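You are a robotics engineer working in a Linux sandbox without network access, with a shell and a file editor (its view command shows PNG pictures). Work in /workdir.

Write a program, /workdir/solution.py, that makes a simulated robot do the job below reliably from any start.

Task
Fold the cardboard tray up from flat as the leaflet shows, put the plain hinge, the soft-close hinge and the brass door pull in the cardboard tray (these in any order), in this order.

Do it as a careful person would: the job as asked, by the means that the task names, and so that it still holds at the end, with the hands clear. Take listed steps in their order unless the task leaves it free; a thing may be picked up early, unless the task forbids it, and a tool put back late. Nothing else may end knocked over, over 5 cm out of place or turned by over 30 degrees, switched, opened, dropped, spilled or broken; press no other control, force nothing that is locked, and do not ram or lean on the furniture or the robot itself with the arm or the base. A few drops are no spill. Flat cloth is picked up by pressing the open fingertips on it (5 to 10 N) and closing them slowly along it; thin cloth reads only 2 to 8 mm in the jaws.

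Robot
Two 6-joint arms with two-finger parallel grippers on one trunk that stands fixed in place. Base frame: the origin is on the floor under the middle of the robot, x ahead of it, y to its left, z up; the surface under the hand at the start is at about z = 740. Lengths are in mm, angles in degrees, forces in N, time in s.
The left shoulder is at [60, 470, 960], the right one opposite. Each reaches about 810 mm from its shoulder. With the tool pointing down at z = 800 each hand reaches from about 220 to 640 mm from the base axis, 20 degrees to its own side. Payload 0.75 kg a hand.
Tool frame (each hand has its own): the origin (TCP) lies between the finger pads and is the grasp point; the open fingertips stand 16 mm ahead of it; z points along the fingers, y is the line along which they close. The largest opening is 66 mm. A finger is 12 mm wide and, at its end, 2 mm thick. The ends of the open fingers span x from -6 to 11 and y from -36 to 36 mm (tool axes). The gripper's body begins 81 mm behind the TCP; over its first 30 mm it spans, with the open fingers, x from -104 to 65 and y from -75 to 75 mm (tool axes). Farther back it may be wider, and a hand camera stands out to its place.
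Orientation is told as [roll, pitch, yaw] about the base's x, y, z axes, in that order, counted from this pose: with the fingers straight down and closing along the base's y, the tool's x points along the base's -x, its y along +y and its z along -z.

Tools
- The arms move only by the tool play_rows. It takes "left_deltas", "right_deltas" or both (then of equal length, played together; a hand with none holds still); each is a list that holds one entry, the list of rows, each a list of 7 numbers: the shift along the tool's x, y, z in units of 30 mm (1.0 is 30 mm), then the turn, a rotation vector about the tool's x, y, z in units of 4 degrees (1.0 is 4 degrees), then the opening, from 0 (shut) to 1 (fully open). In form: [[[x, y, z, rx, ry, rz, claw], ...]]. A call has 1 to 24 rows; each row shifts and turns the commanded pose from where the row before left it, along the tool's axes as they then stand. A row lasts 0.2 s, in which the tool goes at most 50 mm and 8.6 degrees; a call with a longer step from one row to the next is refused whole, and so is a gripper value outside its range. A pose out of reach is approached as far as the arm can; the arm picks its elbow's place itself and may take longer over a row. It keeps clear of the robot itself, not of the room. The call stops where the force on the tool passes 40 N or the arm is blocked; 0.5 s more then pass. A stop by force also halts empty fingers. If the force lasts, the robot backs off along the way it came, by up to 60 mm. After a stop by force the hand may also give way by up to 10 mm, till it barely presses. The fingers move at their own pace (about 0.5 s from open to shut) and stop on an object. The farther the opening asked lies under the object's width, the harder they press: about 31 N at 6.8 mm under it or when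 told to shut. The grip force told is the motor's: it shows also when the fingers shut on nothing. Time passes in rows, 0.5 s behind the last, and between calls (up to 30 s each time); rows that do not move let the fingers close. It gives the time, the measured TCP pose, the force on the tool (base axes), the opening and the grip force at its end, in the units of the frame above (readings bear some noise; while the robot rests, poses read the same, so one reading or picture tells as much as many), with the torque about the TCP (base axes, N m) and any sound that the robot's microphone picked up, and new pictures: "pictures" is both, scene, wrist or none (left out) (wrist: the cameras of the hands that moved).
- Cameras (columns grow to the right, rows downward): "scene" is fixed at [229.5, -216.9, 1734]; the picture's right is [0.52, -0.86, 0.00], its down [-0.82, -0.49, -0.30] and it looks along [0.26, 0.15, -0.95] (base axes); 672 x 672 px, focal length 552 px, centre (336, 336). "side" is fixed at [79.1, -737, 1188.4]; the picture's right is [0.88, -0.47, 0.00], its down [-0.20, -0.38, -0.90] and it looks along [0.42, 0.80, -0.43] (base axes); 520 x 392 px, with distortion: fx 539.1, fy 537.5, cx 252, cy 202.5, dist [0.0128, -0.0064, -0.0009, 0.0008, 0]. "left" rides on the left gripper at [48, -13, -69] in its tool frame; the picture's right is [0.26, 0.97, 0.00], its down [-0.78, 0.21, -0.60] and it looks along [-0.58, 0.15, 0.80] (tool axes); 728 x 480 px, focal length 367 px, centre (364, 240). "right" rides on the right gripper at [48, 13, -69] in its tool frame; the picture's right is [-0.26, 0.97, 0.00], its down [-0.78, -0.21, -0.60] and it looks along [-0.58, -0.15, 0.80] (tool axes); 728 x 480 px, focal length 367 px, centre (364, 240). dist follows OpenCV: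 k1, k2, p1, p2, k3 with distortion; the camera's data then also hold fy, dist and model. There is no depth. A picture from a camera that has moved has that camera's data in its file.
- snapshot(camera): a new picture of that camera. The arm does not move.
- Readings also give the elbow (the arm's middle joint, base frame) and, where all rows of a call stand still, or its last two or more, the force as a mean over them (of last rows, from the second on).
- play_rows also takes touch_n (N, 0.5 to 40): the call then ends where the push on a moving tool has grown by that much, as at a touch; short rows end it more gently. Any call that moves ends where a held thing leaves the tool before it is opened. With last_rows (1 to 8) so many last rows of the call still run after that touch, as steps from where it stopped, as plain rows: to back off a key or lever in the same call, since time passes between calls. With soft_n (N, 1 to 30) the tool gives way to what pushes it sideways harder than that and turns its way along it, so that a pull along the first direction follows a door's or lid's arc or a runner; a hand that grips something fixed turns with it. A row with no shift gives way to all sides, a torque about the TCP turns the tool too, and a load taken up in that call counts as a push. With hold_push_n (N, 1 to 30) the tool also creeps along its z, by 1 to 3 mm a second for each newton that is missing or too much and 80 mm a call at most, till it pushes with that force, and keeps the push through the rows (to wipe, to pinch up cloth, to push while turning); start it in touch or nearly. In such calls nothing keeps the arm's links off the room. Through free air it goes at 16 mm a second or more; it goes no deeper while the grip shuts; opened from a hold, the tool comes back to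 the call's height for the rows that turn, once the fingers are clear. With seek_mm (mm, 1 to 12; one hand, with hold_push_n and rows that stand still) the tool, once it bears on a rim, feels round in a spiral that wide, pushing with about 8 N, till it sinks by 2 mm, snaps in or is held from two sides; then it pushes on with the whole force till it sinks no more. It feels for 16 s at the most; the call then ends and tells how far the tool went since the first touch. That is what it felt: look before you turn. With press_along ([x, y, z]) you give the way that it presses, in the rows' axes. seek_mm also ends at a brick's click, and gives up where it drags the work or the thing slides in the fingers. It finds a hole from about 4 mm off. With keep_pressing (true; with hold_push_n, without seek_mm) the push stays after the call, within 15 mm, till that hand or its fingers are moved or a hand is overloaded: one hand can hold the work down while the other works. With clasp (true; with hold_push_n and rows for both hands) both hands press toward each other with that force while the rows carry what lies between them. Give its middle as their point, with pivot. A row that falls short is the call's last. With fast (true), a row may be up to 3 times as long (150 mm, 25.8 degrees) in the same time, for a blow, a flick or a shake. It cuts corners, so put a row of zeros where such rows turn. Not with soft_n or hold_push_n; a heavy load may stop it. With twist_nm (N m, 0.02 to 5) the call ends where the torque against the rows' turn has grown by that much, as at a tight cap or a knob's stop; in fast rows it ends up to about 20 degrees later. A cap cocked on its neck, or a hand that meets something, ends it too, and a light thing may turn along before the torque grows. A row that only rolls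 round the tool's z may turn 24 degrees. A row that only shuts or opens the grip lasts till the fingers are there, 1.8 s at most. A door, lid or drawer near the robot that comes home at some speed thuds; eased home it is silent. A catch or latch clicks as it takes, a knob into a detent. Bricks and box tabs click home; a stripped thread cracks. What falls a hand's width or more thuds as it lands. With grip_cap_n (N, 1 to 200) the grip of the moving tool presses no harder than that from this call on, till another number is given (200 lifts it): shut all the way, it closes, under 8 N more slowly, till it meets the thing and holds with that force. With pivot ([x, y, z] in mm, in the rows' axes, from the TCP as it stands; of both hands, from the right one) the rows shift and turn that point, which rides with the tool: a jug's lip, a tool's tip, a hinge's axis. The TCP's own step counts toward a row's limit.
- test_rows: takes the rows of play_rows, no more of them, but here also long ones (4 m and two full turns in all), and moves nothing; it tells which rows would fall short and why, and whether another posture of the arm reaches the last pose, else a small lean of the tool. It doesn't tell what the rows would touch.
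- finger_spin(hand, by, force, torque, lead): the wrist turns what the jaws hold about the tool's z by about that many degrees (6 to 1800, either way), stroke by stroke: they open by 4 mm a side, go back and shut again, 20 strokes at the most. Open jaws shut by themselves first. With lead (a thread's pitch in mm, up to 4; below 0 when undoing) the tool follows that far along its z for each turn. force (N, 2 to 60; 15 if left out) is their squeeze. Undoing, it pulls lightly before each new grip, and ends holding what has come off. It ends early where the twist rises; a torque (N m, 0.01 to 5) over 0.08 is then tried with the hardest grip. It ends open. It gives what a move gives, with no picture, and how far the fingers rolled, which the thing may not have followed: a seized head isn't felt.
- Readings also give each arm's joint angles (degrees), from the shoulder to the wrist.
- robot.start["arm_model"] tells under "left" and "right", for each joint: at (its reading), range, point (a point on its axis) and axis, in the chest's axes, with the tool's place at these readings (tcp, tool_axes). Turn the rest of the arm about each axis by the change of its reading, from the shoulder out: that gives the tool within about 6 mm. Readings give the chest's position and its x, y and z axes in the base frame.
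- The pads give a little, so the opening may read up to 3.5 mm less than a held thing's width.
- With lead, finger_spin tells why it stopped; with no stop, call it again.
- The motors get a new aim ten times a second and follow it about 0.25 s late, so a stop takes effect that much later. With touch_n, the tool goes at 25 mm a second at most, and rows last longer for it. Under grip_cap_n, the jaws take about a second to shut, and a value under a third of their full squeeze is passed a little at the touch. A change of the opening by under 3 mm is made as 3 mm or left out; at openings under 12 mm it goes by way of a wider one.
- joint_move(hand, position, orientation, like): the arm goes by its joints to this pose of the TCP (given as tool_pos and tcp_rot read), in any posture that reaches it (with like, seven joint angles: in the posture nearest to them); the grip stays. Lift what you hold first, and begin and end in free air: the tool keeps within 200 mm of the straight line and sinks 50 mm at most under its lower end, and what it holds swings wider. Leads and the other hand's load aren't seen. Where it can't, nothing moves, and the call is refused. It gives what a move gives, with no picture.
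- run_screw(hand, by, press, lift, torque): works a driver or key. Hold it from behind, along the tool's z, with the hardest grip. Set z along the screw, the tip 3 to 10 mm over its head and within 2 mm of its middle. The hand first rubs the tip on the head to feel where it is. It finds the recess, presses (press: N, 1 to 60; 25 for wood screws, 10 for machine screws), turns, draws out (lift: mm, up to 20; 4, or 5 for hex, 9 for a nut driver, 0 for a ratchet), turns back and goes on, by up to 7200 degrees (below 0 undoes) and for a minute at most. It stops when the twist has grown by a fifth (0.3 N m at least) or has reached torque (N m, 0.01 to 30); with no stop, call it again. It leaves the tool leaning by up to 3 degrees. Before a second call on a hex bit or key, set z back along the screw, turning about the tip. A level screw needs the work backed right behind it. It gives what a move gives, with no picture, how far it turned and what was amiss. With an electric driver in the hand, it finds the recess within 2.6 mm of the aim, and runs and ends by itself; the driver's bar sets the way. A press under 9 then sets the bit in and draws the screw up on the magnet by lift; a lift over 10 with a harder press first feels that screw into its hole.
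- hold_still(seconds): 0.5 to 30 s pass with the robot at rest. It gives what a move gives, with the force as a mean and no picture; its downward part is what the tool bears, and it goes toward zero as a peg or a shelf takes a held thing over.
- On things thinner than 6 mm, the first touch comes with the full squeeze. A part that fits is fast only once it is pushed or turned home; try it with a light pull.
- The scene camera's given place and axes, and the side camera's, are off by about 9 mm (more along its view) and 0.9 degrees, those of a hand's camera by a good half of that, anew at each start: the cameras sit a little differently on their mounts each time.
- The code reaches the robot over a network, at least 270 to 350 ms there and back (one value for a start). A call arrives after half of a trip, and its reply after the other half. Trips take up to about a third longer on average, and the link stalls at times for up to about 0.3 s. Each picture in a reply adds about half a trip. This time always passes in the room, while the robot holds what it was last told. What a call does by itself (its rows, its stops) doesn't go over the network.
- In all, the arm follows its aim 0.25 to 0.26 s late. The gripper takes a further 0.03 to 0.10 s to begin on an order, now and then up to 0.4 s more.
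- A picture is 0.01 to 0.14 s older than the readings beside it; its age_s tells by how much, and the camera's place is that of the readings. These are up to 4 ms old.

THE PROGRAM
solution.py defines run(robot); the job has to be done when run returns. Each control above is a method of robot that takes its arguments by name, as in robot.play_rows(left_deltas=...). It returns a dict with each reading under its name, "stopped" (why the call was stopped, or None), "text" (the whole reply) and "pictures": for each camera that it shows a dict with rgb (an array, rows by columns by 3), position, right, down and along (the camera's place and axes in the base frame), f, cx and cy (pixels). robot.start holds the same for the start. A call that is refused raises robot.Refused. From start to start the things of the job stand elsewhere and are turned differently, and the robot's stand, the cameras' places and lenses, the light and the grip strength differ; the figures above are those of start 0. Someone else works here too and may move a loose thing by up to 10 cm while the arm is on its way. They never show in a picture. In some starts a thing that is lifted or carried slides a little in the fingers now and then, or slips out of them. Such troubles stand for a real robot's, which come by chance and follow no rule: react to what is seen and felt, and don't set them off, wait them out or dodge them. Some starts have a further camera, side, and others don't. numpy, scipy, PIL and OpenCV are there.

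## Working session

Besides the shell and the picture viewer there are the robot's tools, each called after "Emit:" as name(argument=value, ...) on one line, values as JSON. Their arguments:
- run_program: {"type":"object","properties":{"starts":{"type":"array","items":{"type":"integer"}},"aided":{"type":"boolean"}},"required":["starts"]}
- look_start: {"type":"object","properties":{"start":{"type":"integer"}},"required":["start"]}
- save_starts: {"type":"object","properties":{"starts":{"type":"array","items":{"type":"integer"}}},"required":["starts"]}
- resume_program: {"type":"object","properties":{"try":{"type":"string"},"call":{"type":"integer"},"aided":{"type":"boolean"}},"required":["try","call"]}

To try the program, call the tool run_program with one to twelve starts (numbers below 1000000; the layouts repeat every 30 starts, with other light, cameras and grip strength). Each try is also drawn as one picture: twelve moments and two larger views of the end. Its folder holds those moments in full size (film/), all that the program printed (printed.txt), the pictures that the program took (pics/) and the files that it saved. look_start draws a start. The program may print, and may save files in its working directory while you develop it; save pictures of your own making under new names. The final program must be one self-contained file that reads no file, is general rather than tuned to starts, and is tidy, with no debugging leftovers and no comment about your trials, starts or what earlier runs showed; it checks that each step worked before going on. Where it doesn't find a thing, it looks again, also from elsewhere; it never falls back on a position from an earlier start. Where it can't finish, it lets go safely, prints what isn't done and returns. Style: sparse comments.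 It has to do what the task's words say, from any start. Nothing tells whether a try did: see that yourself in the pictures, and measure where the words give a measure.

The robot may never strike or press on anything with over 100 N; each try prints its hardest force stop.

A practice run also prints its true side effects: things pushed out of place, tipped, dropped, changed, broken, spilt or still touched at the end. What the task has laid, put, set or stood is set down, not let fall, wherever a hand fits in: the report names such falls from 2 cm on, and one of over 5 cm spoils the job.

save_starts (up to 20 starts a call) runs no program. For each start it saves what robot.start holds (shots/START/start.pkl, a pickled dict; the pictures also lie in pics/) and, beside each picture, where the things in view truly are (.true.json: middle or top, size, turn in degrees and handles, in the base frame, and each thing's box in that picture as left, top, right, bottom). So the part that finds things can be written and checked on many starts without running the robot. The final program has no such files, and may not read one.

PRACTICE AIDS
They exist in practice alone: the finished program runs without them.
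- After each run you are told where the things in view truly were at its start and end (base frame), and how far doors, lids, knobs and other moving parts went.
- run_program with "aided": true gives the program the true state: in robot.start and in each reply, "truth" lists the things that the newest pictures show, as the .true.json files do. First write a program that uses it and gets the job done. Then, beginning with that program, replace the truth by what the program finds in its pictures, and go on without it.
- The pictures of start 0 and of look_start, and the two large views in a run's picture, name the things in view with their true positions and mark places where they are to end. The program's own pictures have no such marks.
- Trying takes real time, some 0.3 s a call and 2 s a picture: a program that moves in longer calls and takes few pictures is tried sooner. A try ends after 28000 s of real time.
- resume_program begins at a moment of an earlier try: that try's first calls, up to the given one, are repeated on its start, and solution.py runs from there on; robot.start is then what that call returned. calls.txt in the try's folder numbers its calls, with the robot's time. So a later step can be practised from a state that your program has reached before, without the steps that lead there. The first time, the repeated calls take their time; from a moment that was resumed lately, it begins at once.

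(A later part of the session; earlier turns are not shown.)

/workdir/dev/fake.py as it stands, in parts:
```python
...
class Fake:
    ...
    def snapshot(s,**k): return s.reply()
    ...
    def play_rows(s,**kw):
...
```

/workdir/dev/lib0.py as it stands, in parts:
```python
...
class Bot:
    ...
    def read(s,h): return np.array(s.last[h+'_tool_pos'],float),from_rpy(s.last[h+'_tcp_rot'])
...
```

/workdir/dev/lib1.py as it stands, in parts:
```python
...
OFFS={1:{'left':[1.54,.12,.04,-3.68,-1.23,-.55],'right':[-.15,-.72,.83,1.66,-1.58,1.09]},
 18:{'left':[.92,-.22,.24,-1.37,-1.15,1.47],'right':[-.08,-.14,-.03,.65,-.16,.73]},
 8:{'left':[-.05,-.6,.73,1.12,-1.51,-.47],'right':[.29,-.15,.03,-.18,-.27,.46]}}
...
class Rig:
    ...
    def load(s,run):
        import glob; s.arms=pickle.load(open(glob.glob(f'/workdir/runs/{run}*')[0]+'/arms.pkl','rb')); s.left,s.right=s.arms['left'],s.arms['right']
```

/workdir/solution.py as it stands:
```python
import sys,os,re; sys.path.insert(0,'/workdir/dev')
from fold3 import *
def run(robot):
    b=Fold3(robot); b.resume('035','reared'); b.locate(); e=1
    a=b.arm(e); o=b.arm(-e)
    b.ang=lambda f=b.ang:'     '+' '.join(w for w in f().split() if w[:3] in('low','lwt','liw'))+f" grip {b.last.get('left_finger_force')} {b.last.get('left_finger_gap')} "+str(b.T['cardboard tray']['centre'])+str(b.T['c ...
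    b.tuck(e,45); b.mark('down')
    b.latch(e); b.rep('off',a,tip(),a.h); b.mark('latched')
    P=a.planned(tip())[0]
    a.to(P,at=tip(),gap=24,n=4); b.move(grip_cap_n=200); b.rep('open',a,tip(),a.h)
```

View /workdir/dev/a.png

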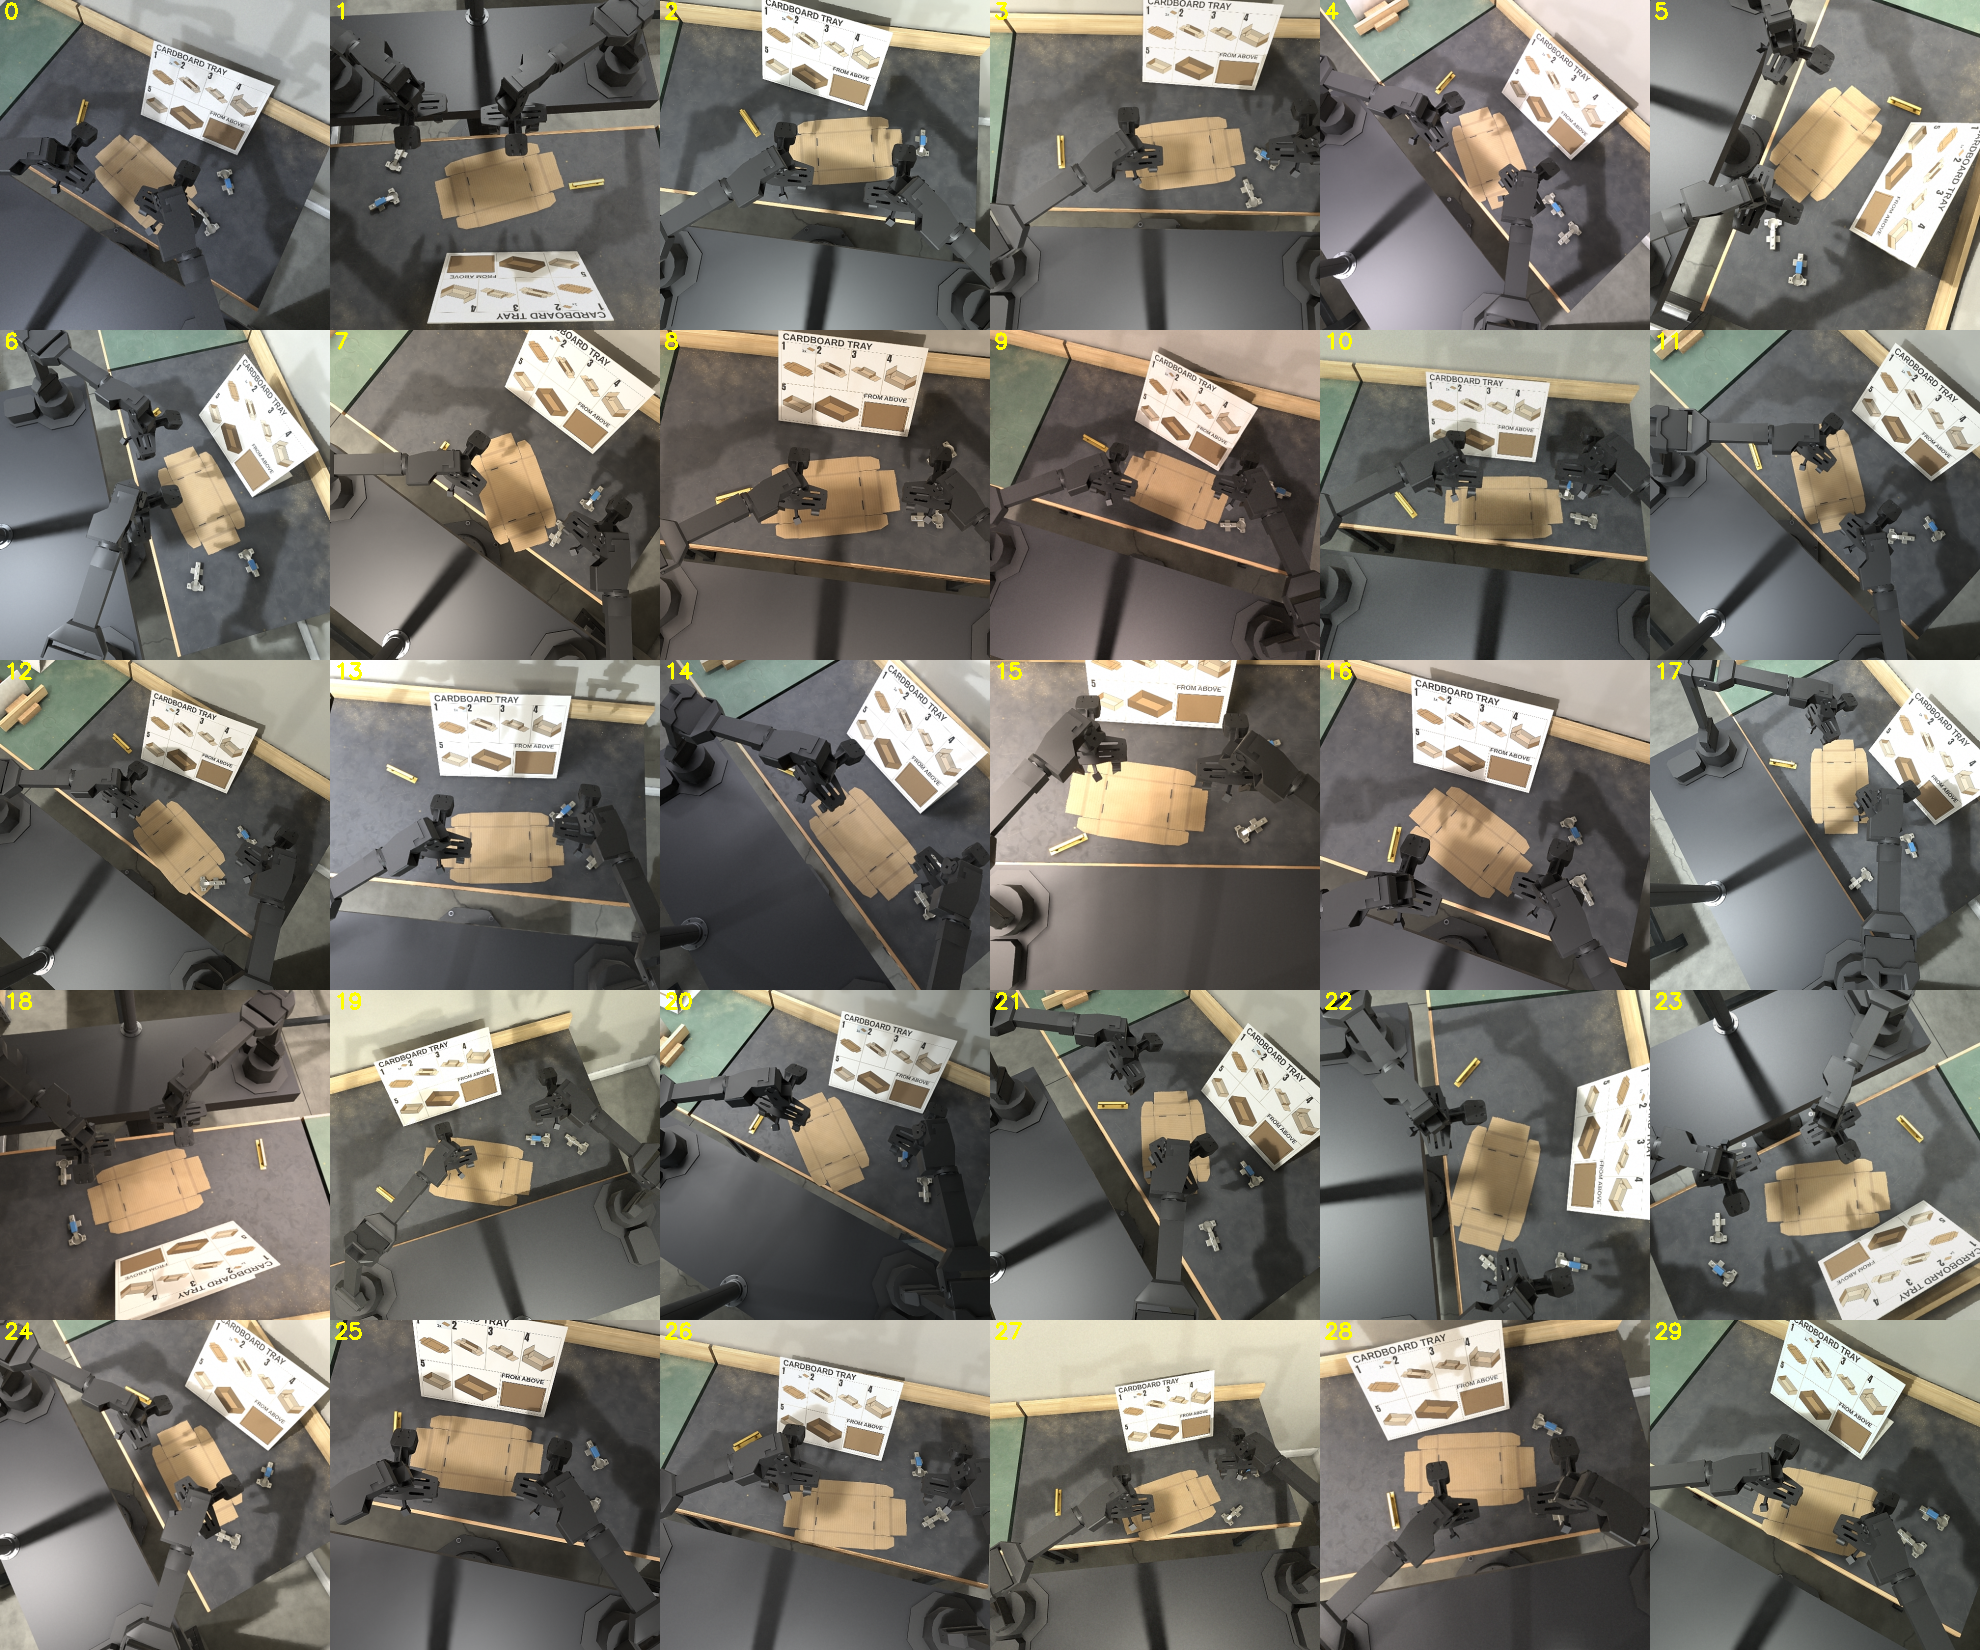

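```bash
cd /workdir; python3 - <<'EOF'
import pickle,numpy as np,sys,cv2,json
sys.path.insert(0,'dev')
from kin import *
np.set_printoptions(precision=2,suppress=True,linewidth=200)
for k in range(30):
    st=pickle.load(open(f'shots/{k}/start.pkl','rb')); out=[]
    for c in ('scene','left','right'):
        im=cv2.GaussianBlur(st['pictures'][c]['rgb'].astype('f4'),(0,0),1.0)
        w=np.log((im[...,0]+12)/(im[...,2]+12)); v=im.mean(2)
        dark=(v>35)&(v<130); h,e=np.histogram(w[dark],60,(-.4,.8)); h=np.convolve(h,[1,2,1],'same'); t=e[:28][h[:28].argmax()]+.01
        cardpx=w[(w>t+.22)]; tb=w[dark&(abs(w-t)<.2)]
        out.append(f"{c[0]} t={t:5.2f} sd={tb.std():.2f} card={np.percentile(cardpx,[10,50,90])-t if len(cardpx)>500 else None}")
    print(k,' | '.join(out))
EOF
```

```text
0 s t=-0.11 sd=0.05 card=[0.3  0.42 0.49] | l t=-0.03 sd=0.05 card=[0.36 0.41 0.48] | r t=-0.05 sd=0.05 card=[0.39 0.44 0.49]
1 s t=-0.01 sd=0.04 card=[0.3  0.43 0.48] | l t= 0.03 sd=0.04 card=[0.37 0.44 0.47] | r t=-0.01 sd=0.05 card=[0.37 0.44 0.48]
2 s t=-0.03 sd=0.05 card=[0.31 0.39 0.44] | l t=-0.05 sd=0.04 card=[0.3  0.4  0.45] | r t= 0.01 sd=0.05 card=[0.32 0.39 0.44]
3 s t= 0.01 sd=0.04 card=[0.28 0.41 0.47] | l t= 0.05 sd=0.05 card=[0.32 0.38 0.43] | r t=-0.03 sd=0.06 card=[0.36 0.39 0.44]
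4 s t=-0.01 sd=0.05 card=[0.27 0.38 0.46] | l t=-0.01 sd=0.05 card=[0.33 0.4  0.47] | r t=-0.07 sd=0.05 card=[0.31 0.36 0.45]
5 s t= 0.01 sd=0.05 card=[0.3  0.43 0.48] | l t= 0.01 sd=0.04 card=[0.37 0.44 0.48] | r t=-0.01 sd=0.05 card=[0.32 0.45 0.49]
6 s t=-0.07 sd=0.05 card=[0.28 0.39 0.46] | l t=-0.07 sd=0.05 card=[0.3  0.41 0.48] | r t= 0.03 sd=0.06 card=[0.24 0.35 0.42]
7 s t= 0.11 sd=0.05 card=[0.32 0.4  0.46] | l t= 0.01 sd=0.05 card=[0.31 0.43 0.46] | r t=-0.01 sd=0.05 card=[0.31 0.41 0.48]
8 s t= 0.11 sd=0.05 card=[0.28 0.42 0.48] | l t= 0.07 sd=0.03 card=[0.38 0.43 0.46] | r t= 0.03 sd=0.05 card=[0.31 0.42 0.46]
9 s t= 0.11 sd=0.05 card=[0.31 0.41 0.47] | l t= 0.05 sd=0.05 card=[0.33 0.39 0.47] | r t= 0.01 sd=0.05 card=[0.37 0.41 0.47]
10 s t=-0.03 sd=0.05 card=[0.25 0.4  0.48] | l t=-0.05 sd=0.04 card=[0.36 0.45 0.49] | r t=-0.07 sd=0.06 card=[0.37 0.43 0.51]
11 s t=-0.07 sd=0.05 card=[0.28 0.43 0.5 ] | l t=-0.03 sd=0.05 card=[0.38 0.45 0.49] | r t=-0.07 sd=0.04 card=[0.4  0.47 0.51]
12 s t= 0.01 sd=0.05 card=[0.31 0.41 0.48] | l t=-0.01 sd=0.04 card=[0.38 0.43 0.46] | r t=-0.13 sd=0.05 card=[0.37 0.4  0.42]
13 s t=-0.05 sd=0.05 card=[0.28 0.41 0.45] | l t=-0.05 sd=0.04 card=[0.36 0.42 0.45] | r t=-0.01 sd=0.05 card=[0.28 0.36 0.41]
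14 s t=-0.07 sd=0.04 card=[0.3  0.43 0.46] | l t=-0.05 sd=0.04 card=[0.36 0.44 0.46] | r t=-0.05 sd=0.05 card=[0.32 0.37 0.41]
15 s t= 0.11 sd=0.04 card=[0.25 0.4  0.44] | l t= 0.11 sd=0.05 card=[0.35 0.39 0.43] | r t= 0.07 sd=0.05 card=[0.35 0.42 0.46]
16 s t= 0.01 sd=0.05 card=[0.31 0.41 0.47] | l t=-0.05 sd=0.05 card=[0.34 0.41 0.45] | r t=-0.09 sd=0.05 card=[0.34 0.44 0.48]
17 s t=-0.05 sd=0.05 card=[0.3  0.37 0.46] | l t=-0.03 sd=0.05 card=[0.36 0.39 0.48] | r t=-0.07 sd=0.04 card=[0.38 0.43 0.5 ]
18 s t= 0.11 sd=0.05 card=[0.31 0.39 0.44] | l t= 0.07 sd=0.04 card=[0.37 0.41 0.45] | r t= 0.05 sd=0.05 card=[0.37 0.4  0.45]
19 s t= 0.05 sd=0.05 card=[0.29 0.4  0.47] | l t= 0.05 sd=0.05 card=[0.36 0.42 0.47] | r t= 0.11 sd=0.05 card=[0.3  0.43 0.46]
20 s t=-0.03 sd=0.04 card=[0.3  0.4  0.45] | l t= 0.03 sd=0.04 card=[0.35 0.41 0.44] | r t=-0.09 sd=0.04 card=[0.34 0.39 0.43]
21 s t=-0.01 sd=0.05 card=[0.27 0.41 0.48] | l t= 0.09 sd=0.05 card=[0.37 0.42 0.47] | r t= 0.03 sd=0.05 card=[0.34 0.42 0.46]
22 s t=-0.01 sd=0.04 card=[0.32 0.42 0.47] | l t= 0.01 sd=0.04 card=[0.38 0.43 0.47] | r t=-0.11 sd=0.05 card=[0.34 0.45 0.48]
23 s t=-0.03 sd=0.04 card=[0.34 0.41 0.48] | l t=-0.05 sd=0.04 card=[0.37 0.44 0.49] | r t= 0.01 sd=0.05 card=[0.27 0.39 0.42]
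24 s t= 0.05 sd=0.06 card=[0.27 0.38 0.44] | l t= 0.05 sd=0.05 card=[0.32 0.42 0.47] | r t= 0.05 sd=0.05 card=[0.3  0.4  0.47]
25 s t= 0.01 sd=0.05 card=[0.31 0.42 0.47] | l t= 0.03 sd=0.04 card=[0.31 0.41 0.46] | r t= 0.05 sd=0.05 card=[0.36 0.41 0.46]
26 s t=-0.01 sd=0.04 card=[0.32 0.41 0.47] | l t= 0.03 sd=0.04 card=[0.36 0.43 0.47] | r t=-0.05 sd=0.05 card=[0.36 0.39 0.44]
27 s t= 0.07 sd=0.05 card=[0.28 0.38 0.45] | l t= 0.05 sd=0.05 card=[0.31 0.37 0.44] | r t= 0.07 sd=0.05 card=[0.23 0.33 0.43]
28 s t= 0.05 sd=0.05 card=[0.31 0.39 0.44] | l t= 0.05 sd=0.04 card=[0.36 0.42 0.46] | r t= 0.09 sd=0.05 card=[0.25 0.35 0.41]
29 s t= 0.01 sd=0.05 card=[0.3  0.4  0.46] | l t= 0.05 sd=0.04 card=[0.36 0.43 0.47] | r t= 0.09 sd=0.06 card=[0.26 0.42 0.46]
```

```bash
mkdir -p /workdir/src; cd /workdir/src; cat > a_base.py <<'EOF'
"""Folds the cardboard tray, then puts the two hinges and the door pull in it.

Units are mm, degrees and N. The tray's frame has x across it and y along it. A `side` is -1 for
the long wall nearer the robot and 1 for the other; an `end` is 1 on the left and -1 on the right.
"""
import itertools
import re

import cv2
import numpy as np
from scipy.optimize import least_squares
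from scipy.spatial.transform import Rotation

TABLE = 740.0
AHEAD, LEFT, UP = np.eye(3)
ZERO = np.zeros(3)


class Setback(Exception):
    """A step did not go as planned and has to be taken up afresh."""


class GiveUp(Exception):
    """The job cannot be finished."""


def sin(a):
    return np.sin(np.radians(a))


def cos(a):
    return np.cos(np.radians(a))


def tan(a):
    return np.tan(np.radians(a))


def heading(v):
    return np.degrees(np.arctan2(v[1], v[0]))


def wrap(a, period=360):
    return (a + period / 2) % period - period / 2


def norm(v):
    return np.linalg.norm(v, axis=-1)


def unit(v):
    return np.asarray(v) / np.maximum(norm(v), 1e-9)[..., None]


def turn(rotvec):
    return cv2.Rodrigues(np.radians(np.array(rotvec, float)))[0]


def turn_of(matrix):
    return Rotation.from_matrix(matrix).as_rotvec(degrees=True)


def on_table(p, height=0.0):
    return np.array([p[0], p[1], TABLE + height])


# ---------------------------------------------------------------- arms

JOINT_LOW = np.array([-175, -104, 2, -175, -105, -175.0])
JOINT_HIGH = np.array([175, 70, 178, 175, 126, 175.0])
STIFFNESS = np.array([43, 265, 227, 12, 60, 10.4])  # N m / rad
FRICTION_LAG = np.array([0.13, 0.66, 0.45, 0.17, 0.24, 0.2])
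OPEN = 66


def tool_axes(pointing, closing, camera_side):
    z = unit(pointing)
    y = unit(closing - z * (z @ closing))
    if np.cross(y, z) @ camera_side < 0:
        y = -y
    return np.column_stack([np.cross(y, z), y, z])


def fingertip(finger=0, gap=OPEN):
    """The tip of finger -1 or 1 in the tool frame; 0 is the point between them."""
    return np.array([3.8, finger * gap / 2, 16.4])


TIP = fingertip()


def joint_margin(q):
    return -np.inf if q is None else min((q - JOINT_LOW).min(), (JOINT_HIGH - q).min())


class Arm:
    """Plans a hand's way in joint space, allowing for the joints' offsets, friction and give."""

    def __init__(self, end, reply):
        self.end = end
        self.name = "left" if end > 0 else "right"
        self.shoulder = np.array([60.0, 470.0 * end, 960.0])
        self.offsets = np.zeros(6)
        self.mount = np.zeros(6)
        self.bias = np.array([0, -0.2, 0, 0, 0, 0.0])
        self.update(reply)
        self.gap = min(self.width, OPEN)
        self.forget_plan()

    def update(self, reply):
        rpy = Rotation.from_euler("xyz", reply[self.name + "_tcp_rot"], degrees=True)
        self.reading = np.array(reply[self.name + "_tool_pos"], float), rpy.as_matrix() * [-1, 1, -1]
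        self.q = self.ik(*self.reading, np.delete(reply[self.name + "_joint angles"], 2))
        self.width = reply[self.name + "_finger_gap"]
        self.grip = reply[self.name + "_finger_force"]

    def forget_plan(self):
        self.command, self.goal, self.way = self.reading, self.q.copy(), []
        self.sense, self.force = np.zeros(6), ZERO

    def chain(self, q):
        """The tool's pose, and each joint's axis with a point on it."""
        p, frame, joints = self.shoulder, np.eye(3), []
        roll = -self.end * UP
        links = ZERO, (60, 0, 300), (0, 0, 300), ZERO, ZERO, (0, 0, 200)
        for angle, axis, link in zip(q, (roll, LEFT, LEFT, roll, LEFT, roll), links):
            joints.append((p, frame @ axis))
            frame = frame @ turn(axis * angle)
            p = p + frame @ link
        return p, frame, joints

    def fk(self, q):
        return self.chain(q)[:2]

    def ik(self, p, axes, near=None):
        wrist = p - 200 * axes[:, 2] - self.shoulder
        upper, crank, radius = np.hypot(60, 300), heading((300, 60)), norm(wrist[:2])
        c = (wrist @ wrist - upper ** 2 - 300 ** 2) / (600 * upper)
        if abs(c) > 1:
            return None
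        bend = np.degrees(np.arccos(c))
        pitch = heading((wrist[2], radius)) - heading((upper + 300 * c, 300 * sin(bend)))
        m = (turn(UP * heading(wrist)) @ turn(LEFT * (pitch + bend))).T @ axes
        q = np.array([-self.end * heading(wrist), pitch - crank, bend + crank, -self.end * heading(m[:, 2]),
                      heading((m[2, 2], norm(m[:2, 2]))), -self.end * heading((-m[2, 0], m[2, 1]))])
        if near is None:
            return q
        postures = [near + wrap(p - near) for p in (q, q + [0, 0, 0, 180, -2 * q[4], 180])]
        return min(postures, key=lambda p: np.abs(p - near).sum())

    def point(self, at=TIP):
        p, axes = self.fk(self.q + self.offsets)
        return p + axes @ at

    def planned(self, at=TIP):
        p, axes = self.fk(self.goal + self.offsets)
        return p + axes @ at, axes

    def reaches(self, p, axes, at=TIP, margin=4):
        return joint_margin(self.ik(p - axes @ at, axes)) > margin

    def solve(self, p, axes, at, near=None):
        q = self.ik(p - axes @ at, axes, None if near is None else near + self.offsets)
        if joint_margin(q) < -1:
            raise Setback(f"the {self.name} hand cannot reach {p.round()}")
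        return q - self.offsets

    def add(self, q, gap=None, force=ZERO, at=TIP, resting=False):
        """Appends a waypoint at which `at` pushes with `force`."""
        p, axes, joints = self.chain(q)
        torque = np.array([np.cross(axis, p + axes @ at - origin) @ force for origin, axis in joints]) / 1000
        self.sense = np.zeros(6) if resting else np.clip(self.sense + (q - self.goal) / 0.15, -1, 1)
        self.goal, self.force = q, force
        self.gap = self.gap if gap is None else gap
        aim = q + FRICTION_LAG * self.sense + self.bias + np.degrees(torque / STIFFNESS)
        self.way.append((*self.fk(np.clip(aim, JOINT_LOW + 0.2, JOINT_HIGH - 0.2)), self.gap / OPEN))

    def to(self, p, axes=None, at=TIP, gap=None, force=ZERO, step=30, rows=1, resting=False):
        """Takes `at` along a straight line to p."""
        p0, axes0 = self.planned(at)
        w = ZERO if axes is None else turn_of(axes0.T @ axes)
        force0 = self.force
        n = np.ceil(max(rows, norm(p - p0) / step, norm(w) / 6, norm(force - force0) / 3))
        for k in np.arange(1, n + 1) / n:
            q = self.solve(p0 + (p - p0) * k, axes0 @ turn(w * k), at, self.goal)
            self.add(q, gap, force0 + (force - force0) * k, at, resting)

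    def by(self, shift, **options):
        self.to(self.planned()[0] + shift, **options)

    def swing(self, p, axes, at=TIP, gap=None):
        """Takes `at` to p by turning all joints evenly."""
        q0, q1 = self.goal, self.solve(p, axes, at)
        n = int(max(np.abs(q1 - q0) / [3, 3, 3, 5, 5, 7])) + 1
        for k in range(1, n + 1):
            self.add(q0 + (q1 - q0) * k / n, gap)

    def rows(self, waypoints):
        rows = []
        for p, axes, claw in waypoints:
            p0, axes0 = self.command
            shift, w = axes0.T @ (p - p0), turn_of(axes0.T @ axes)
            n = int(max(norm(shift) / 48, norm(w) / 8.3)) + 1
            for k in range(n):
                rows.append(np.r_[turn(w * k / n).T @ shift / n / 30, w / n / 4, claw].tolist())
            self.command = p, axes
        return rows


class Rig:
    """Plays the arms' plans on the robot."""

    def __init__(self, robot):
        self.robot = robot
        self.arms = {end: Arm(end, robot.start) for end in (1, -1)}
        self.clicks = 0

    def note(self, reply):
        for arm in self.arms.values():
            arm.update(reply)
        self.clicks += sum(line.count("click") for line in reply["text"].split("\n") if "heard" in line)

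    def play(self, waypoints, options):
        rows = {arm.name + "_deltas": arm.rows(way) for arm, way in waypoints.items()}
        count = max(map(len, rows.values()))
        for r in rows.values():
            r += [[0, 0, 0, 0, 0, 0, r[-1][6]]] * (count - len(r))
        for i in range(0, count, 24):
            reply = self.robot.play_rows(**{k: [r[i:i + 24]] for k, r in rows.items()}, **options)
            self.note(reply)
            if reply["stopped"]:
                return reply["stopped"]
        return None

    def move(self, learn=True, carrying=False, **options):
        """Plays what is planned. Card that springs out of the fingers is no reason to stop."""
        todo = {arm: arm.way for arm in self.arms.values() if arm.way}
        moved = list(todo)
        while todo:
            stopped = self.play({arm: way[:24] for arm, way in todo.items()}, options)
            done = 24
            if stopped and (carrying or "left the tool" not in stopped):
                for arm in self.arms.values():
                    arm.forget_plan()
                raise Setback(stopped.split(";")[0])
            if stopped:
                row = re.search(r"row (\d+)", stopped)
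                done = int(row[1]) - 1 if row else 0
                for arm in self.arms.values():
                    way = todo.get(arm, [(*arm.command, arm.gap / OPEN)])
                    todo[arm] = way + way[-1:] * (done + 1 - len(way))
                    arm.command = arm.reading
            todo = {arm: way[done:] for arm, way in todo.items() if way[done:]}
        for arm in moved:
            arm.way = []
            if learn and not arm.force.any():
                arm.bias += 0.7 * np.clip(arm.goal - arm.q, -1, 1) * np.abs(arm.sense)

    def wait(self, seconds):
        self.note(self.robot.hold_still(seconds=seconds))

    def picture(self, camera):
        reply = self.robot.snapshot(camera=camera)
        self.note(reply)
        return reply["pictures"][camera]
EOF
cat > b_vision.py <<'EOF'


# ---------------------------------------------------------------- the tray's shape

CARD = 1.7
HALF_X, HALF_Y, WALL = 70.9, 105.8, 52.6
EAR_ROOT, EAR_END = 103.4, 170.3
TOP_ROOT, INNER_ROOT, FLAP_END = 157.8, 162.6, 213.6


def blank_panels():
    """Each panel by name: its parent, its crease (outward direction and distance) and its outline."""
    def mirrored(*half):
        return np.array([*half, *[(-x, y) for x, y in half[::-1]]])

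    panels = {"floor": (None, None, None, mirrored((HALF_X, -HALF_Y), (HALF_X, HALF_Y)))}
    for side in (-1, 1):
        wall = np.array([(HALF_X, -EAR_ROOT), (123.5, -EAR_ROOT), (123.5, EAR_ROOT), (HALF_X, EAR_ROOT)])
        panels["wall", side] = "floor", side * AHEAD, HALF_X, wall * [side, 1]
    for end in (-1, 1):
        ear = np.array([(73, EAR_ROOT), (121.5, EAR_ROOT), (119, 147.5), (106, EAR_END), (77.5, EAR_END), (73, 166.5)])
        for side in (-1, 1):
            panels["ear", side, end] = ("wall", side), end * LEFT, EAR_ROOT, ear * [side, end]
        inner = mirrored((69.5, INNER_ROOT), (66.5, FLAP_END), (53, FLAP_END), (51, 215.3), (24, 215.3), (22, FLAP_END))
        panels["outer", end] = "floor", end * LEFT, HALF_Y, mirrored((72, HALF_Y), (72, TOP_ROOT)) * [1, end]
        panels["top", end] = ("outer", end), end * LEFT, TOP_ROOT, mirrored((70, TOP_ROOT), (70, INNER_ROOT)) * [1, end]
        panels["inner", end] = ("top", end), end * LEFT, INNER_ROOT, inner * [1, end]
    return panels


def rim_samples(outline):
    """Points along an outline, each followed by a point ahead of it and one outside of it."""
    inside_left = np.sign(cv2.contourArea(outline.astype("f4"), oriented=True))
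    samples = []
    for a, b in zip(outline, np.roll(outline, -1, 0)):
        length, d = norm(b - a), unit(b - a)
        if length > 9:
            for t in np.linspace(2, length - 2, int(length / 4)):
                samples += [a + d * t, a + d * (t + 0.5), a + d * t + 0.5 * inside_left * d[::-1] * [1, -1]]
    return np.array(samples)


PANELS = blank_panels()
OUTLINES = {name: panel[3] for name, panel in PANELS.items()}
RIMS = {name: rim_samples(outline) for name, outline in OUTLINES.items()}


class Tray:
    """The tray's pose and the angles of its creases."""

    def __init__(self, origin, axes, angles=None):
        self.origin, self.axes = origin, axes
        self.x, self.y = axes[:, 0], axes[:, 1]
        self.yaw = heading(self.x)
        self.angles = dict(angles or dict.fromkeys(list(PANELS)[1:], 0.0))

    def at(self, x, y, z=0.0):
        return self.origin + self.axes @ [x, y, z]

    def local(self, p):
        return (p - self.origin) @ self.axes

    def moved(self, motion, pivot):
        r = turn(motion[3:6])
        return Tray(pivot + r @ (self.origin - pivot) + motion[:3], r @ self.axes, self.angles)

    def bent(self, angles):
        return Tray(self.origin, self.axes, {**self.angles, **angles})

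    def place(self, shapes, eye):
        """Puts points given on the flat blank on the faces that are turned to the eye."""
        frames, placed = {"floor": (self.at(0, 0, CARD / 2), self.axes)}, []
        for name, (parent, outward, distance, _) in PANELS.items():
            if parent:
                origin, axes = frames[parent]
                bent = axes @ turn(np.cross(outward, UP) * self.angles[name])
                frames[name] = origin + (axes - bent) @ outward * distance, bent
            origin, axes = frames[name]
            face = axes[:, 2] * np.sign((eye - origin) @ axes[:, 2]) * CARD / 2
            placed.append(origin + face + shapes[name] @ axes[:, :2].T)
        return placed


# ---------------------------------------------------------------- pictures

def hand_camera(arm, mount):
    """The hand camera's place and axes in the tool frame."""
    axes = np.array([[0.2559 * arm.end, 0.9667, 0], [-0.7756, 0.2053 * arm.end, -0.5968],
                     [-0.577, 0.1527 * arm.end, 0.8023]]).T
    return np.array([47.8, -12.7 * arm.end, -69.8]) + mount[:3], turn(mount[3:]) @ axes


def sample(image, points, outside=0):
    points = points.astype("f4")
    return cv2.remap(image, points[..., 0], points[..., 1], cv2.INTER_LINEAR, borderValue=outside)


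class View:
    """A picture with the camera's pose, and how much each pixel looks like card."""

    def __init__(self, picture, eye, axes):
        self.eye, self.axes = eye, axes
        self.focal = np.array([picture["f"], picture.get("fy", picture["f"])])
        self.centre = np.array([picture["cx"], picture["cy"]])
        self.rgb = cv2.GaussianBlur(picture["rgb"].astype("f4"), (0, 0), 0.7)
        red, blue = self.rgb[..., 0] + 12, self.rgb[..., 2] + 12
        warmth, light = cv2.GaussianBlur(np.log(red / blue), (0, 0), 0.8), self.rgb.mean(2)
        counts, bins = np.histogram(warmth[(light > 35) & (light < 130)], 30, (-0.3, 0.2))
        self.neutral = bins[np.convolve(counts, [1, 2, 3, 2, 1], "same").argmax()] + 0.01
        self.card = np.clip((warmth - self.neutral - 0.12) / 0.14, 0, 1).astype("f4")
        self.tint = (red - np.exp(self.neutral) * blue).astype("f4")
        self.hidden = np.zeros(light.shape, "f4")

    def pixels(self, camera_points):
        return self.centre + self.focal * camera_points[..., :2] / np.maximum(camera_points[..., 2:], 1)

    def project(self, points):
        return self.pixels((points - self.eye) @ self.axes)

    def ground(self, pixels, height=0.0):
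        rays = np.concatenate([(pixels - self.centre) / self.focal, np.ones_like(pixels[..., :1])], -1) @ self.axes.T
        return self.eye + rays * (TABLE + height - self.eye[2]) / np.minimum(rays[..., 2:], -1e-3)

    def draw(self, polygons):
        mask = np.zeros(self.card.shape, "u1")
        for polygon in polygons:
            points, kept = (polygon - self.eye) @ self.axes, []
            for a, b in zip(points, np.roll(points, -1, 0)):
                if a[2] > 20:
                    kept.append(a)
                if (a[2] > 20) != (b[2] > 20):
                    kept.append(a + (b - a) * (20 - a[2]) / (b[2] - a[2]))
            if kept:
                cv2.fillPoly(mask, [np.round(self.pixels(np.array(kept)) * 8).astype("i4")], 1, shift=3)
        return mask.astype("f4")

    def silhouette(self, tray):
        return self.draw(tray.place(OUTLINES, self.eye))

    def hide_fingers(self, p, axes):
        for finger in (-1, 1):
            corners = [(x, finger * y, z) for z, xs, ys in ((18, (-3, 11), (31.5, 37)), (-30, (-22, 22), (31.5, 60)))
                       for x in xs for y in ys]
            hull = cv2.convexHull(self.project(p + np.array(corners) @ axes.T).astype("i4"))
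            cv2.fillConvexPoly(self.hidden, hull, 1)

    def find_edges(self, points, normals, reach):
        """How far along each normal the card ends, and whether it does so clearly."""
        steps = np.arange(-reach - 3, reach + 3.01, 0.5)
        line = points[:, None] + normals[:, None] * steps[:, None]
        tint, card, hidden = sample(self.tint, line), sample(self.card, line), sample(self.hidden, line, 1)
        drop = (tint[:, 4:-8] - tint[:, 8:-4]) / (np.abs(tint[:, :-12]) + 15)
        score = drop * card[:, :-12] * (1 - card[:, 12:]) * (hidden[:, :-12] + hidden[:, 12:] == 0)
        best = np.clip(score.argmax(1), 1, score.shape[1] - 2)
        before, peak, after = (score[np.arange(len(best)), best + k] for k in (-1, 0, 1))
        fraction = np.clip(0.5 * (before - after) / np.minimum(before - 2 * peak + after, -1e-6), -1, 1)
        return steps[best + 6] + 0.5 * fraction, (peak > 0.12) & (peak >= np.maximum(before, after))


def rim_normals(pixels):
    points, ahead, outside = pixels[0::3], pixels[1::3], pixels[2::3]
    normals = unit(ahead - points)[:, ::-1] * [1, -1]
    return points, normals * np.sign(((outside - points) * normals).sum(1))[:, None]


def fit_tray(view, tray, pivot, spread, creases=(), reaches=(20, 12, 8, 5, 3, 3)):
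    """Fits the tray's outline to the card's edges, by a motion about the pivot and some creases.

    Returns the tray, the share of its visible outline that was found, and the motion's covariance.
    """
    def varied(x):
        return tray.moved(x, pivot).bent({c: tray.angles[c] + d for c, d in zip(creases, x[6:])})

    def rim(x):
        return np.vstack(varied(x).place(RIMS, view.eye))

    prior = np.diag(np.r_[spread, [6.0] * len(creases)] ** -2.0)
    x, information, share = np.zeros(len(prior)), prior, 0.0
    for reach in reaches:
        placed = rim(x)
        points, normals = rim_normals(view.project(placed))
        covered = np.maximum(view.silhouette(varied(x)), view.hidden)
        probes = points[:, None] + normals[:, None] * np.array([2.0, 5.0])[:, None]
        visible = (sample(covered, probes, 1).max(1) < 0.3) & ((placed[::3] - view.eye) @ view.axes[:, 2] > 30)
        shifts, clear = view.find_edges(points, normals, reach)
        used = visible & clear
        if used.sum() < 25:
            return tray, 0.0, np.linalg.inv(prior)[:6, :6]
        targets = (points + normals * shifts[:, None])[used]

        def misses(x):
            return ((view.project(rim(x)[::3][used]) - targets) * normals[used]).sum(1)

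        miss = misses(x)
        slope = np.column_stack([(misses(x + d) - miss) / 0.01 for d in 0.01 * np.eye(len(x))])
        for _ in range(4):
            weights = 1 / (1 + (miss / (reach / 4)) ** 2) / max(reach / 3, 1.5) ** 2
            information = slope.T @ (slope * weights[:, None]) + prior
            change = -np.linalg.solve(information, slope.T @ (weights * miss) + prior @ x)
            x, miss = x + change, miss + slope @ change
        share = (np.abs(miss) < 1.5).sum() / visible.sum()
    return varied(x), share, np.linalg.inv(information)[:6, :6]


def best_match(view, trays):
    """The one of these trays whose silhouette suits the picture best."""
    votes = (2 * view.card - 1) * (1 - view.hidden)
    return max(trays, key=lambda tray: float((votes * view.silhouette(tray)).sum()))


def search_tray(view, tray, yaws, reach):
    """Slides the tray's silhouette over a plan of the table; returns the best place and its score."""
    def plan(image, half, outside):
        xs = np.arange(-half, half + 1, 3.0)
        grid = on_table(tray.origin) + xs[:, None, None] * AHEAD + xs[None, :, None] * LEFT
        seen = (grid - view.eye) @ view.axes[:, 2] > 30
        return np.where(seen, sample(image, view.project(grid), outside), outside).astype("f4")

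    votes, found = plan((2 * view.card - 1) * (1 - view.hidden), 252 + reach // 3 * 3, 0), []
    overhead = View.__new__(View)
    overhead.__dict__.update(view.__dict__, centre=np.array([300.0, 300.0]), card=np.zeros((600, 600)),
                             axes=tool_axes(-UP, LEFT, -AHEAD))
    for yaw in yaws:
        turned = tray.moved(np.array([0, 0, 0, 0, 0, yaw]), tray.origin)
        shape = np.zeros((169, 169), "u1")
        for polygon in turned.place(OUTLINES, view.eye):
            shadow = view.eye + (polygon - view.eye) * (TABLE - view.eye[2]) / (polygon[:, 2:] - view.eye[2])
            cv2.fillPoly(shape, [np.round(((shadow - tray.origin)[:, 1::-1] / 3 + 84) * 8).astype("i4")], 1, shift=3)
        template = 2.0 * shape - cv2.dilate(shape, np.ones((9, 9), "u1"))
        scores = cv2.matchTemplate(votes, template.astype("f4"), cv2.TM_CCORR) / np.abs(template).sum()
        cell = np.array(np.unravel_index(scores.argmax(), scores.shape)) - reach // 3
        found.append((scores.max(), turned.moved(np.r_[3.0 * cell, 0, 0, 0, 0], ZERO)))
    return max(found, key=lambda f: f[0])[::-1]
EOF
python3 - <<'EOF'
s=open('/workdir/src/b_vision.py').read()
i=s.index("    overhead = View.__new__"); j=s.index("    for yaw in yaws:")
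open('/workdir/src/b_vision.py','w').write(s[:i]+s[j:])
EOF
cat > /workdir/dev/build.py <<'EOF'
"""build.py [final | test-file]: joins src/*.py into solution.py (and dev/sol.py for offline use)."""
import glob,sys
body=''.join(open(f).read() for f in sorted(glob.glob('/workdir/src/*.py')))
open('/workdir/dev/sol.py','w').write(body)
if len(sys.argv)>1:
    if sys.argv[1]!='final': body+='\n\n'+open('/workdir/dev/shim.py').read()+(open(sys.argv[1]).read() if sys.argv[1]!='shim' else '')
    open('/workdir/solution.py','w').write(body)
EOF
cd /workdir/dev; python3 build.py; cat > v1.py <<'EOF'
from sol import *
import pickle,json,time,kin
np.set_printoptions(precision=1,suppress=True,linewidth=200)
st=pickle.load(open('/workdir/shots/3/start.pkl','rb'))
for e in (1,-1):
    a=Arm(e,st); print(a.q,st[a.name+'_joint angles'],a.fk(a.q)[0]-a.reading[0])
    q=np.array([30,20,100,-40,50,77.]); p,R=kin.fk(a.name,q); print(a.ik(p,R),np.abs(a.fk(q)[1]-R).max())
for k in range(30):
    st=pickle.load(open(f'/workdir/shots/{k}/start.pkl','rb')); p=st['pictures']['scene']; t0=time.time()
    T={t['name']:t for t in json.load(open(f'/workdir/shots/{k}/pics/000_scene.true.json'))['things']}.get('cardboard tray')
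    v=View(p,p['position'],np.column_stack([p['right'],p['down'],p['along']]))
    t,sc=search_tray(v,Tray(np.array([440,0,TABLE]),np.eye(3)),range(-90,90,4),270)
    t2,share,cov=fit_tray(v,t,t.origin,[10,10,10,.5,.5,4],reaches=(6,4,3,3))
    print(k,'%.2f %.2f'%(sc,share),t.origin,t.yaw.round(),t2.origin,t2.yaw.round(1),T and (T['centre'],T['yaw']%180-90),'%.2f s'%(time.time()-t0))
EOF
python3 v1.py
```

```text
[53.9 25.3 60.8  0.1 94.8 53.7] [53.8, 25.4, 0.0, 60.8, 0.1, 94.8, 53.6] [ 0. -0. -0.]
[ 30.  20. 100. -40.  50.  77.] 2.220446049250313e-16
[26.9 -2.7 99.   0.  84.5 26.9] [26.9, -2.6, 0.0, 98.9, 0.1, 84.5, 26.8] [-0. -0.  0.]
[ 30.  20. 100. -40.  50.  77.] 2.220446049250313e-16
0 0.46 0.78 [401. -24. 740.] -14.0 [402.4 -23.6 730.7] -13.2 ([416.0, -23.0, 741.0], -13.0) 0.19 s
1 0.91 0.93 [401.  39. 740.] 10.0 [401.6  39.4 739.1] 11.0 ([416.0, 42.0, 741.0], 11.0) 0.16 s
2 0.80 0.70 [509. -48. 740.] 10.0 [507.2 -43.7 746.2] 11.7 ([515.0, -40.0, 741.0], 11.0) 0.14 s
3 0.71 0.83 [443. -78. 740.] 6.0 [445.2 -75.9 738.8] 7.6 ([445.0, -77.0, 741.0], 8.0) 0.15 s
4 0.71 0.75 [458.   6. 740.] -22.0 [454.8   0.1 748.8] -20.5 ([442.0, 4.0, 741.0], -20.0) 0.15 s
5 0.93 0.96 [434.  93. 740.] -22.0 [433.2  92.7 742.8] -20.0 ([465.0, 70.0, 741.0], -20.0) 0.14 s
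6 0.85 0.92 [518.  -6. 740.] 10.0 [520.1  -4.  731.5] 8.4 ([512.0, -14.0, 741.0], 8.0) 0.13 s
7 0.87 0.78 [413. -21. 740.] -38.0 [411.5 -18.3 742.5] -35.6 ([424.0, -13.0, 741.0], -35.0) 0.14 s
8 0.54 0.82 [446.  48. 740.] 14.0 [445.2  50.1 744.7] 12.3 ([438.0, 51.0, 741.0], 13.0) 0.16 s
9 0.85 0.80 [509. -63. 740.] -6.0 [508.4 -62.1 743.8] -7.1 ([485.0, -56.0, 741.0], -7.0) 0.15 s
10 0.80 0.75 [404. -21. 740.] 10.0 [410.5 -18.9 727.1] 7.3 ([421.0, -18.0, 741.0], 7.0) 0.14 s
11 0.57 0.71 [431. 102. 740.] -34.0 [431.2 102.3 747. ] -33.2 ([435.0, 85.0, 741.0], -33.0) 0.15 s
12 0.85 0.80 [ 407. -129.  740.] -14.0 [ 404.8 -129.1  754.3] -13.7 ([404.0, -126.0, 741.0], -13.0) 0.15 s
13 0.79 0.81 [ 431. -141.  740.] 6.0 [ 429.9 -137.6  753.3] 6.0 ([437.0, -127.0, 741.0], 6.0) 0.14 s
14 0.86 0.93 [368. -75. 740.] 2.0 [370.6 -72.4 730.7] 1.8 ([388.0, -56.0, 741.0], 2.0) 0.14 s
15 0.58 0.66 [404. 132. 740.] -6.0 [404.5 141.4 752.6] -7.4 ([384.0, 147.0, 741.0], -7.0) 0.14 s
16 0.91 0.87 [503.  39. 740.] -22.0 [503.2  38.3 737.5] -21.1 ([499.0, 50.0, 741.0], -20.0) 0.15 s
17 0.81 0.83 [416. 117. 740.] -34.0 [418.8 119.1 729.7] -32.8 ([415.0, 132.0, 741.0], -32.0) 0.14 s
18 0.96 1.00 [440. -12. 740.] 10.0 [441.9 -11.2 749.8] 10.8 ([444.0, -6.0, 741.0], 10.0) 0.13 s
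19 0.56 0.87 [386.  -6. 740.] -26.0 [387.2  -4.5 735.3] -25.4 ([371.0, -11.0, 741.0], -26.0) 0.14 s
20 0.82 0.85 [422. -15. 740.] -38.0 [425.7 -13.5 731.3] -39.3 ([414.0, 4.0, 741.0], -38.0) 0.14 s
21 0.35 0.77 [500. 108. 740.] -30.0 [499.5 107.5 734.7] -28.1 ([496.0, 96.0, 741.0], -29.0) 0.14 s
22 0.95 0.94 [416. -21. 740.] -22.0 [415.8 -22.  741.9] -22.4 ([393.0, -15.0, 741.0], -22.0) 0.14 s
23 0.96 0.96 [482.  39. 740.] -22.0 [482.5  39.7 734.3] -21.6 ([482.0, 45.0, 741.0], -21.0) 0.14 s
24 0.49 0.79 [494. -42. 740.] -2.0 [489.4 -47.8 755.1] -2.8 ([489.0, -72.0, 741.0], -2.0) 0.14 s
25 0.84 0.78 [509.  33. 740.] 2.0 [505.3  31.5 757. ] 4.2 ([505.0, 27.0, 741.0], 3.0) 0.14 s
26 0.86 0.77 [ 368. -117.  740.] 10.0 [ 376.  -117.7  723.4] 9.6 ([368.0, -124.0, 741.0], 10.0) 0.14 s
27 0.66 0.76 [419. -87. 740.] 14.0 [424.4 -87.9 729.4] 14.9 ([426.0, -88.0, 741.0], 15.0) 0.14 s
28 0.74 0.85 [476.  27. 740.] -6.0 [479.4  27.3 729.7] -7.4 ([504.0, 21.0, 741.0], -8.0) 0.15 s
29 0.46 0.58 [419.  15. 740.] 14.0 [419.4  14.4 741.8] 14.6 ([422.0, 8.0, 741.0], 14.0) 0.15 s
```

```bash
cd /workdir/src; cat > c_calib.py <<'EOF'


# ---------------------------------------------------------------- calibration

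def hand_view(arm, picture, q):
    p, axes = arm.fk(q + arm.offsets)
    eye, camera = hand_camera(arm, arm.mount)
    view = View(picture, p + axes @ eye, axes @ camera)
    view.hide_fingers(p, axes)
    view.pivot = p + axes @ TIP
    return view


def finger_rim():
    """Like rim_samples, for the open fingers' ends in the tool frame; the third point lies inside."""
    samples = []
    for finger in (-1, 1):
        edges = [((8.77, 34.95, 16.36), (0.2, 0.42, -1), range(2, 32, 2), (-1, -1, 0)),
                 ((8.77, 33, 16.36), (-1, 0, 0), range(2, 9), (0, 0, -1)),
                 ((-1.17, 33, 16.36), (-0.35, 0.09, -1), range(2, 32, 2), (1, 0, 0))]
        for start, along, steps, inward in edges:
            for k in steps:
                p = np.array(start) + k * np.array(along)
                samples += [v * [1, finger, 1] for v in (p, p + 0.1 * np.array(along), p + 0.3 * np.array(inward))]
    return np.array(samples)


FINGER_RIM = finger_rim()


def finger_pixels(view, arm, mount):
    eye, axes = hand_camera(arm, mount)
    return view.pixels((FINGER_RIM - eye) @ axes)


def find_fingers(arm, pictures):
    """Finds the fingers' ends against the card; returns the misses of a camera mount, in pixels."""
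    views = [View(picture, ZERO, np.eye(3)) for picture in pictures]
    view = views[0]
    view.card, view.tint = np.max([v.card for v in views], 0), np.max([v.tint for v in views], 0)
    points, normals = rim_normals(finger_pixels(view, arm, np.zeros(6)))
    eye, axes = hand_camera(arm, np.zeros(6))
    shifts = np.array(list(itertools.product(np.arange(-15, 15.1, 1.25), repeat=3)))
    pixels = view.pixels((FINGER_RIM[::3] - eye - shifts[:, None]) @ axes)
    contrast = sum(sample(view.card, pixels - k * normals) - sample(view.card, pixels + k * normals) for k in (3, 7))
    arm.mount = np.r_[shifts[contrast.sum(1).argmax()], ZERO]
    points, normals = rim_normals(finger_pixels(view, arm, arm.mount))
    offsets, clear = view.find_edges(points, normals, 6)
    if clear.mean() < 0.5:
        raise Setback(f"the {arm.name} fingers do not show against the card")
    targets = points + normals * offsets[:, None]
    return lambda mount: ((finger_pixels(view, arm, mount)[::3] - targets) * normals).sum(1)[clear]


class Calibration:
    """Solves for the joints' offsets, the cameras' mounts and the blank's pose from pictures of the blank."""

    def __init__(self, arms, tray):
        self.arms, self.guess, self.tray = list(arms), tray, tray
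        self.x = np.zeros(27)
        self.fingers, self.sightings = {}, []

    def unpack(self, x):
        tray = self.guess.moved(np.array([x[24], x[25], 0, 0, 0, x[26]]), self.guess.origin)
        return tray, {arm: x[12 * i:12 * i + 12].reshape(2, 6) for i, arm in enumerate(self.arms)}

    def misses(self, x):
        tray, hands = self.unpack(x)
        misses = [x / (2 * ([2.0] * 6 + [5] * 3 + [0.6] * 3) + [25, 25, 2])]
        misses += [fingers(hands[arm][1]) for arm, fingers in self.fingers.items()]
        for arm, q, view, seen, whiten in self.sightings:
            p, axes = arm.fk(q + hands[arm][0])
            eye, camera = hand_camera(arm, hands[arm][1])
            to_view = view.axes @ (axes @ camera).T
            expected = Tray(view.eye + to_view @ (tray.origin - p - axes @ eye), to_view @ tray.axes, tray.angles)
            shift = seen.at(*expected.local(view.pivot)) - view.pivot
            misses.append(whiten @ np.r_[shift, turn_of(seen.axes @ expected.axes.T)])
        return np.concatenate(misses)

    def add_hand(self, arm, shots):
        """Takes in one hand's (picture, joint readings); returns how many of them showed the blank."""
        self.fingers[arm] = find_fingers(arm, [picture for picture, _ in shots])
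        first = 12 * self.arms.index(arm)
        self.x[first + 6:first + 12] = arm.mount
        count = 0
        for picture, q in shots:
            view, start = hand_view(arm, picture, q), self.tray
            if count < 2:
                start = search_tray(view, start, range(-12, 13, 2), 120)[0]
            seen, share, covariance = fit_tray(view, start, view.pivot, [15, 15, 15, 3, 3, 3],
                                               reaches=(30, 20, 12, 8, 5, 3, 3))
            if share > 0.55:
                covariance += np.diag([0.7] * 3 + [0.2] * 3) ** 2
                self.sightings.append((arm, q, view, seen, np.linalg.inv(np.linalg.cholesky(covariance))))
                self.x = least_squares(self.misses, self.x, loss="soft_l1", f_scale=2, max_nfev=8).x
                self.tray, hands = self.unpack(self.x)
                for hand, (offsets, mount) in hands.items():
                    hand.offsets, hand.mount = offsets, mount
                count += 1
        return count
EOF
cd ../dev; python3 build.py; cat > v2.py <<'EOF'
from sol import *
import sol,pickle,json,time,glob
from lib1 import OFFS
np.set_printoptions(precision=2,suppress=True,linewidth=200)
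ft=sol.fit_tray
def spy(*a,**k):
    r=ft(*a,**k); print('%.2f'%r[1],end=' '); return r
sol.fit_tray=spy
for k in (18,1,8):
    L=[e['rep'] for e in pickle.load(open(f'/workdir/runs/005_start{k}/log.pkl','rb')) if e['kw'].get('pictures')]
    t=[t for e in L for t in e['truth'] if t['name']=='cardboard tray'][0]; print(t['centre'],t['yaw']%180-90)
    for sel in (L[:8],L[8:16],L[16:]):
        t0=time.time()
        arms=[Arm(e,L[0]) for e in (1,-1)]
        C=Calibration(arms,Tray(np.array([t['centre'][0]+20,t['centre'][1]-25,TABLE]),turn(UP*(t['yaw']%180-90+2))))
        for a in arms:
            shots=[]
            for r in sel: a.update(r); shots.append((r['pictures'][a.name],a.q))
            n=C.add_hand(a,shots)
        print()
        for a in arms:
            err=[]
            for r in L:
                a.update(r); p,R=a.fk(a.q+OFFS[k][a.name]); err.append(a.point()-p-R@TIP)
            print('  ',a.offsets,a.mount,'tip',np.mean(err,0),np.std(err,0))
        print('  ',C.tray.origin,round(C.tray.yaw,2),'%.1f s'%(time.time()-t0))
EOF
python3 v2.py
```

```text
[444.0, -6.0, 741.0] 10.0Traceback (most recent call last):
  File "/workdir/dev/v2.py", line 19, in <module>
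    n=C.add_hand(a,shots)
  File "/workdir/dev/sol.py", line 577, in add_hand
    self.fingers[arm] = find_fingers(arm, [picture for picture, _ in shots])
                        ~~~~~~~~~~~~^^^^^^^^^^^^^^^^^^^^^^^^^^^^^^^^^^^^^^^^
  File "/workdir/dev/sol.py", line 545, in find_fingers
    raise Setback(f"the {arm.name} fingers do not show against the card")
sol.Setback: the left fingers do not show against the card
```

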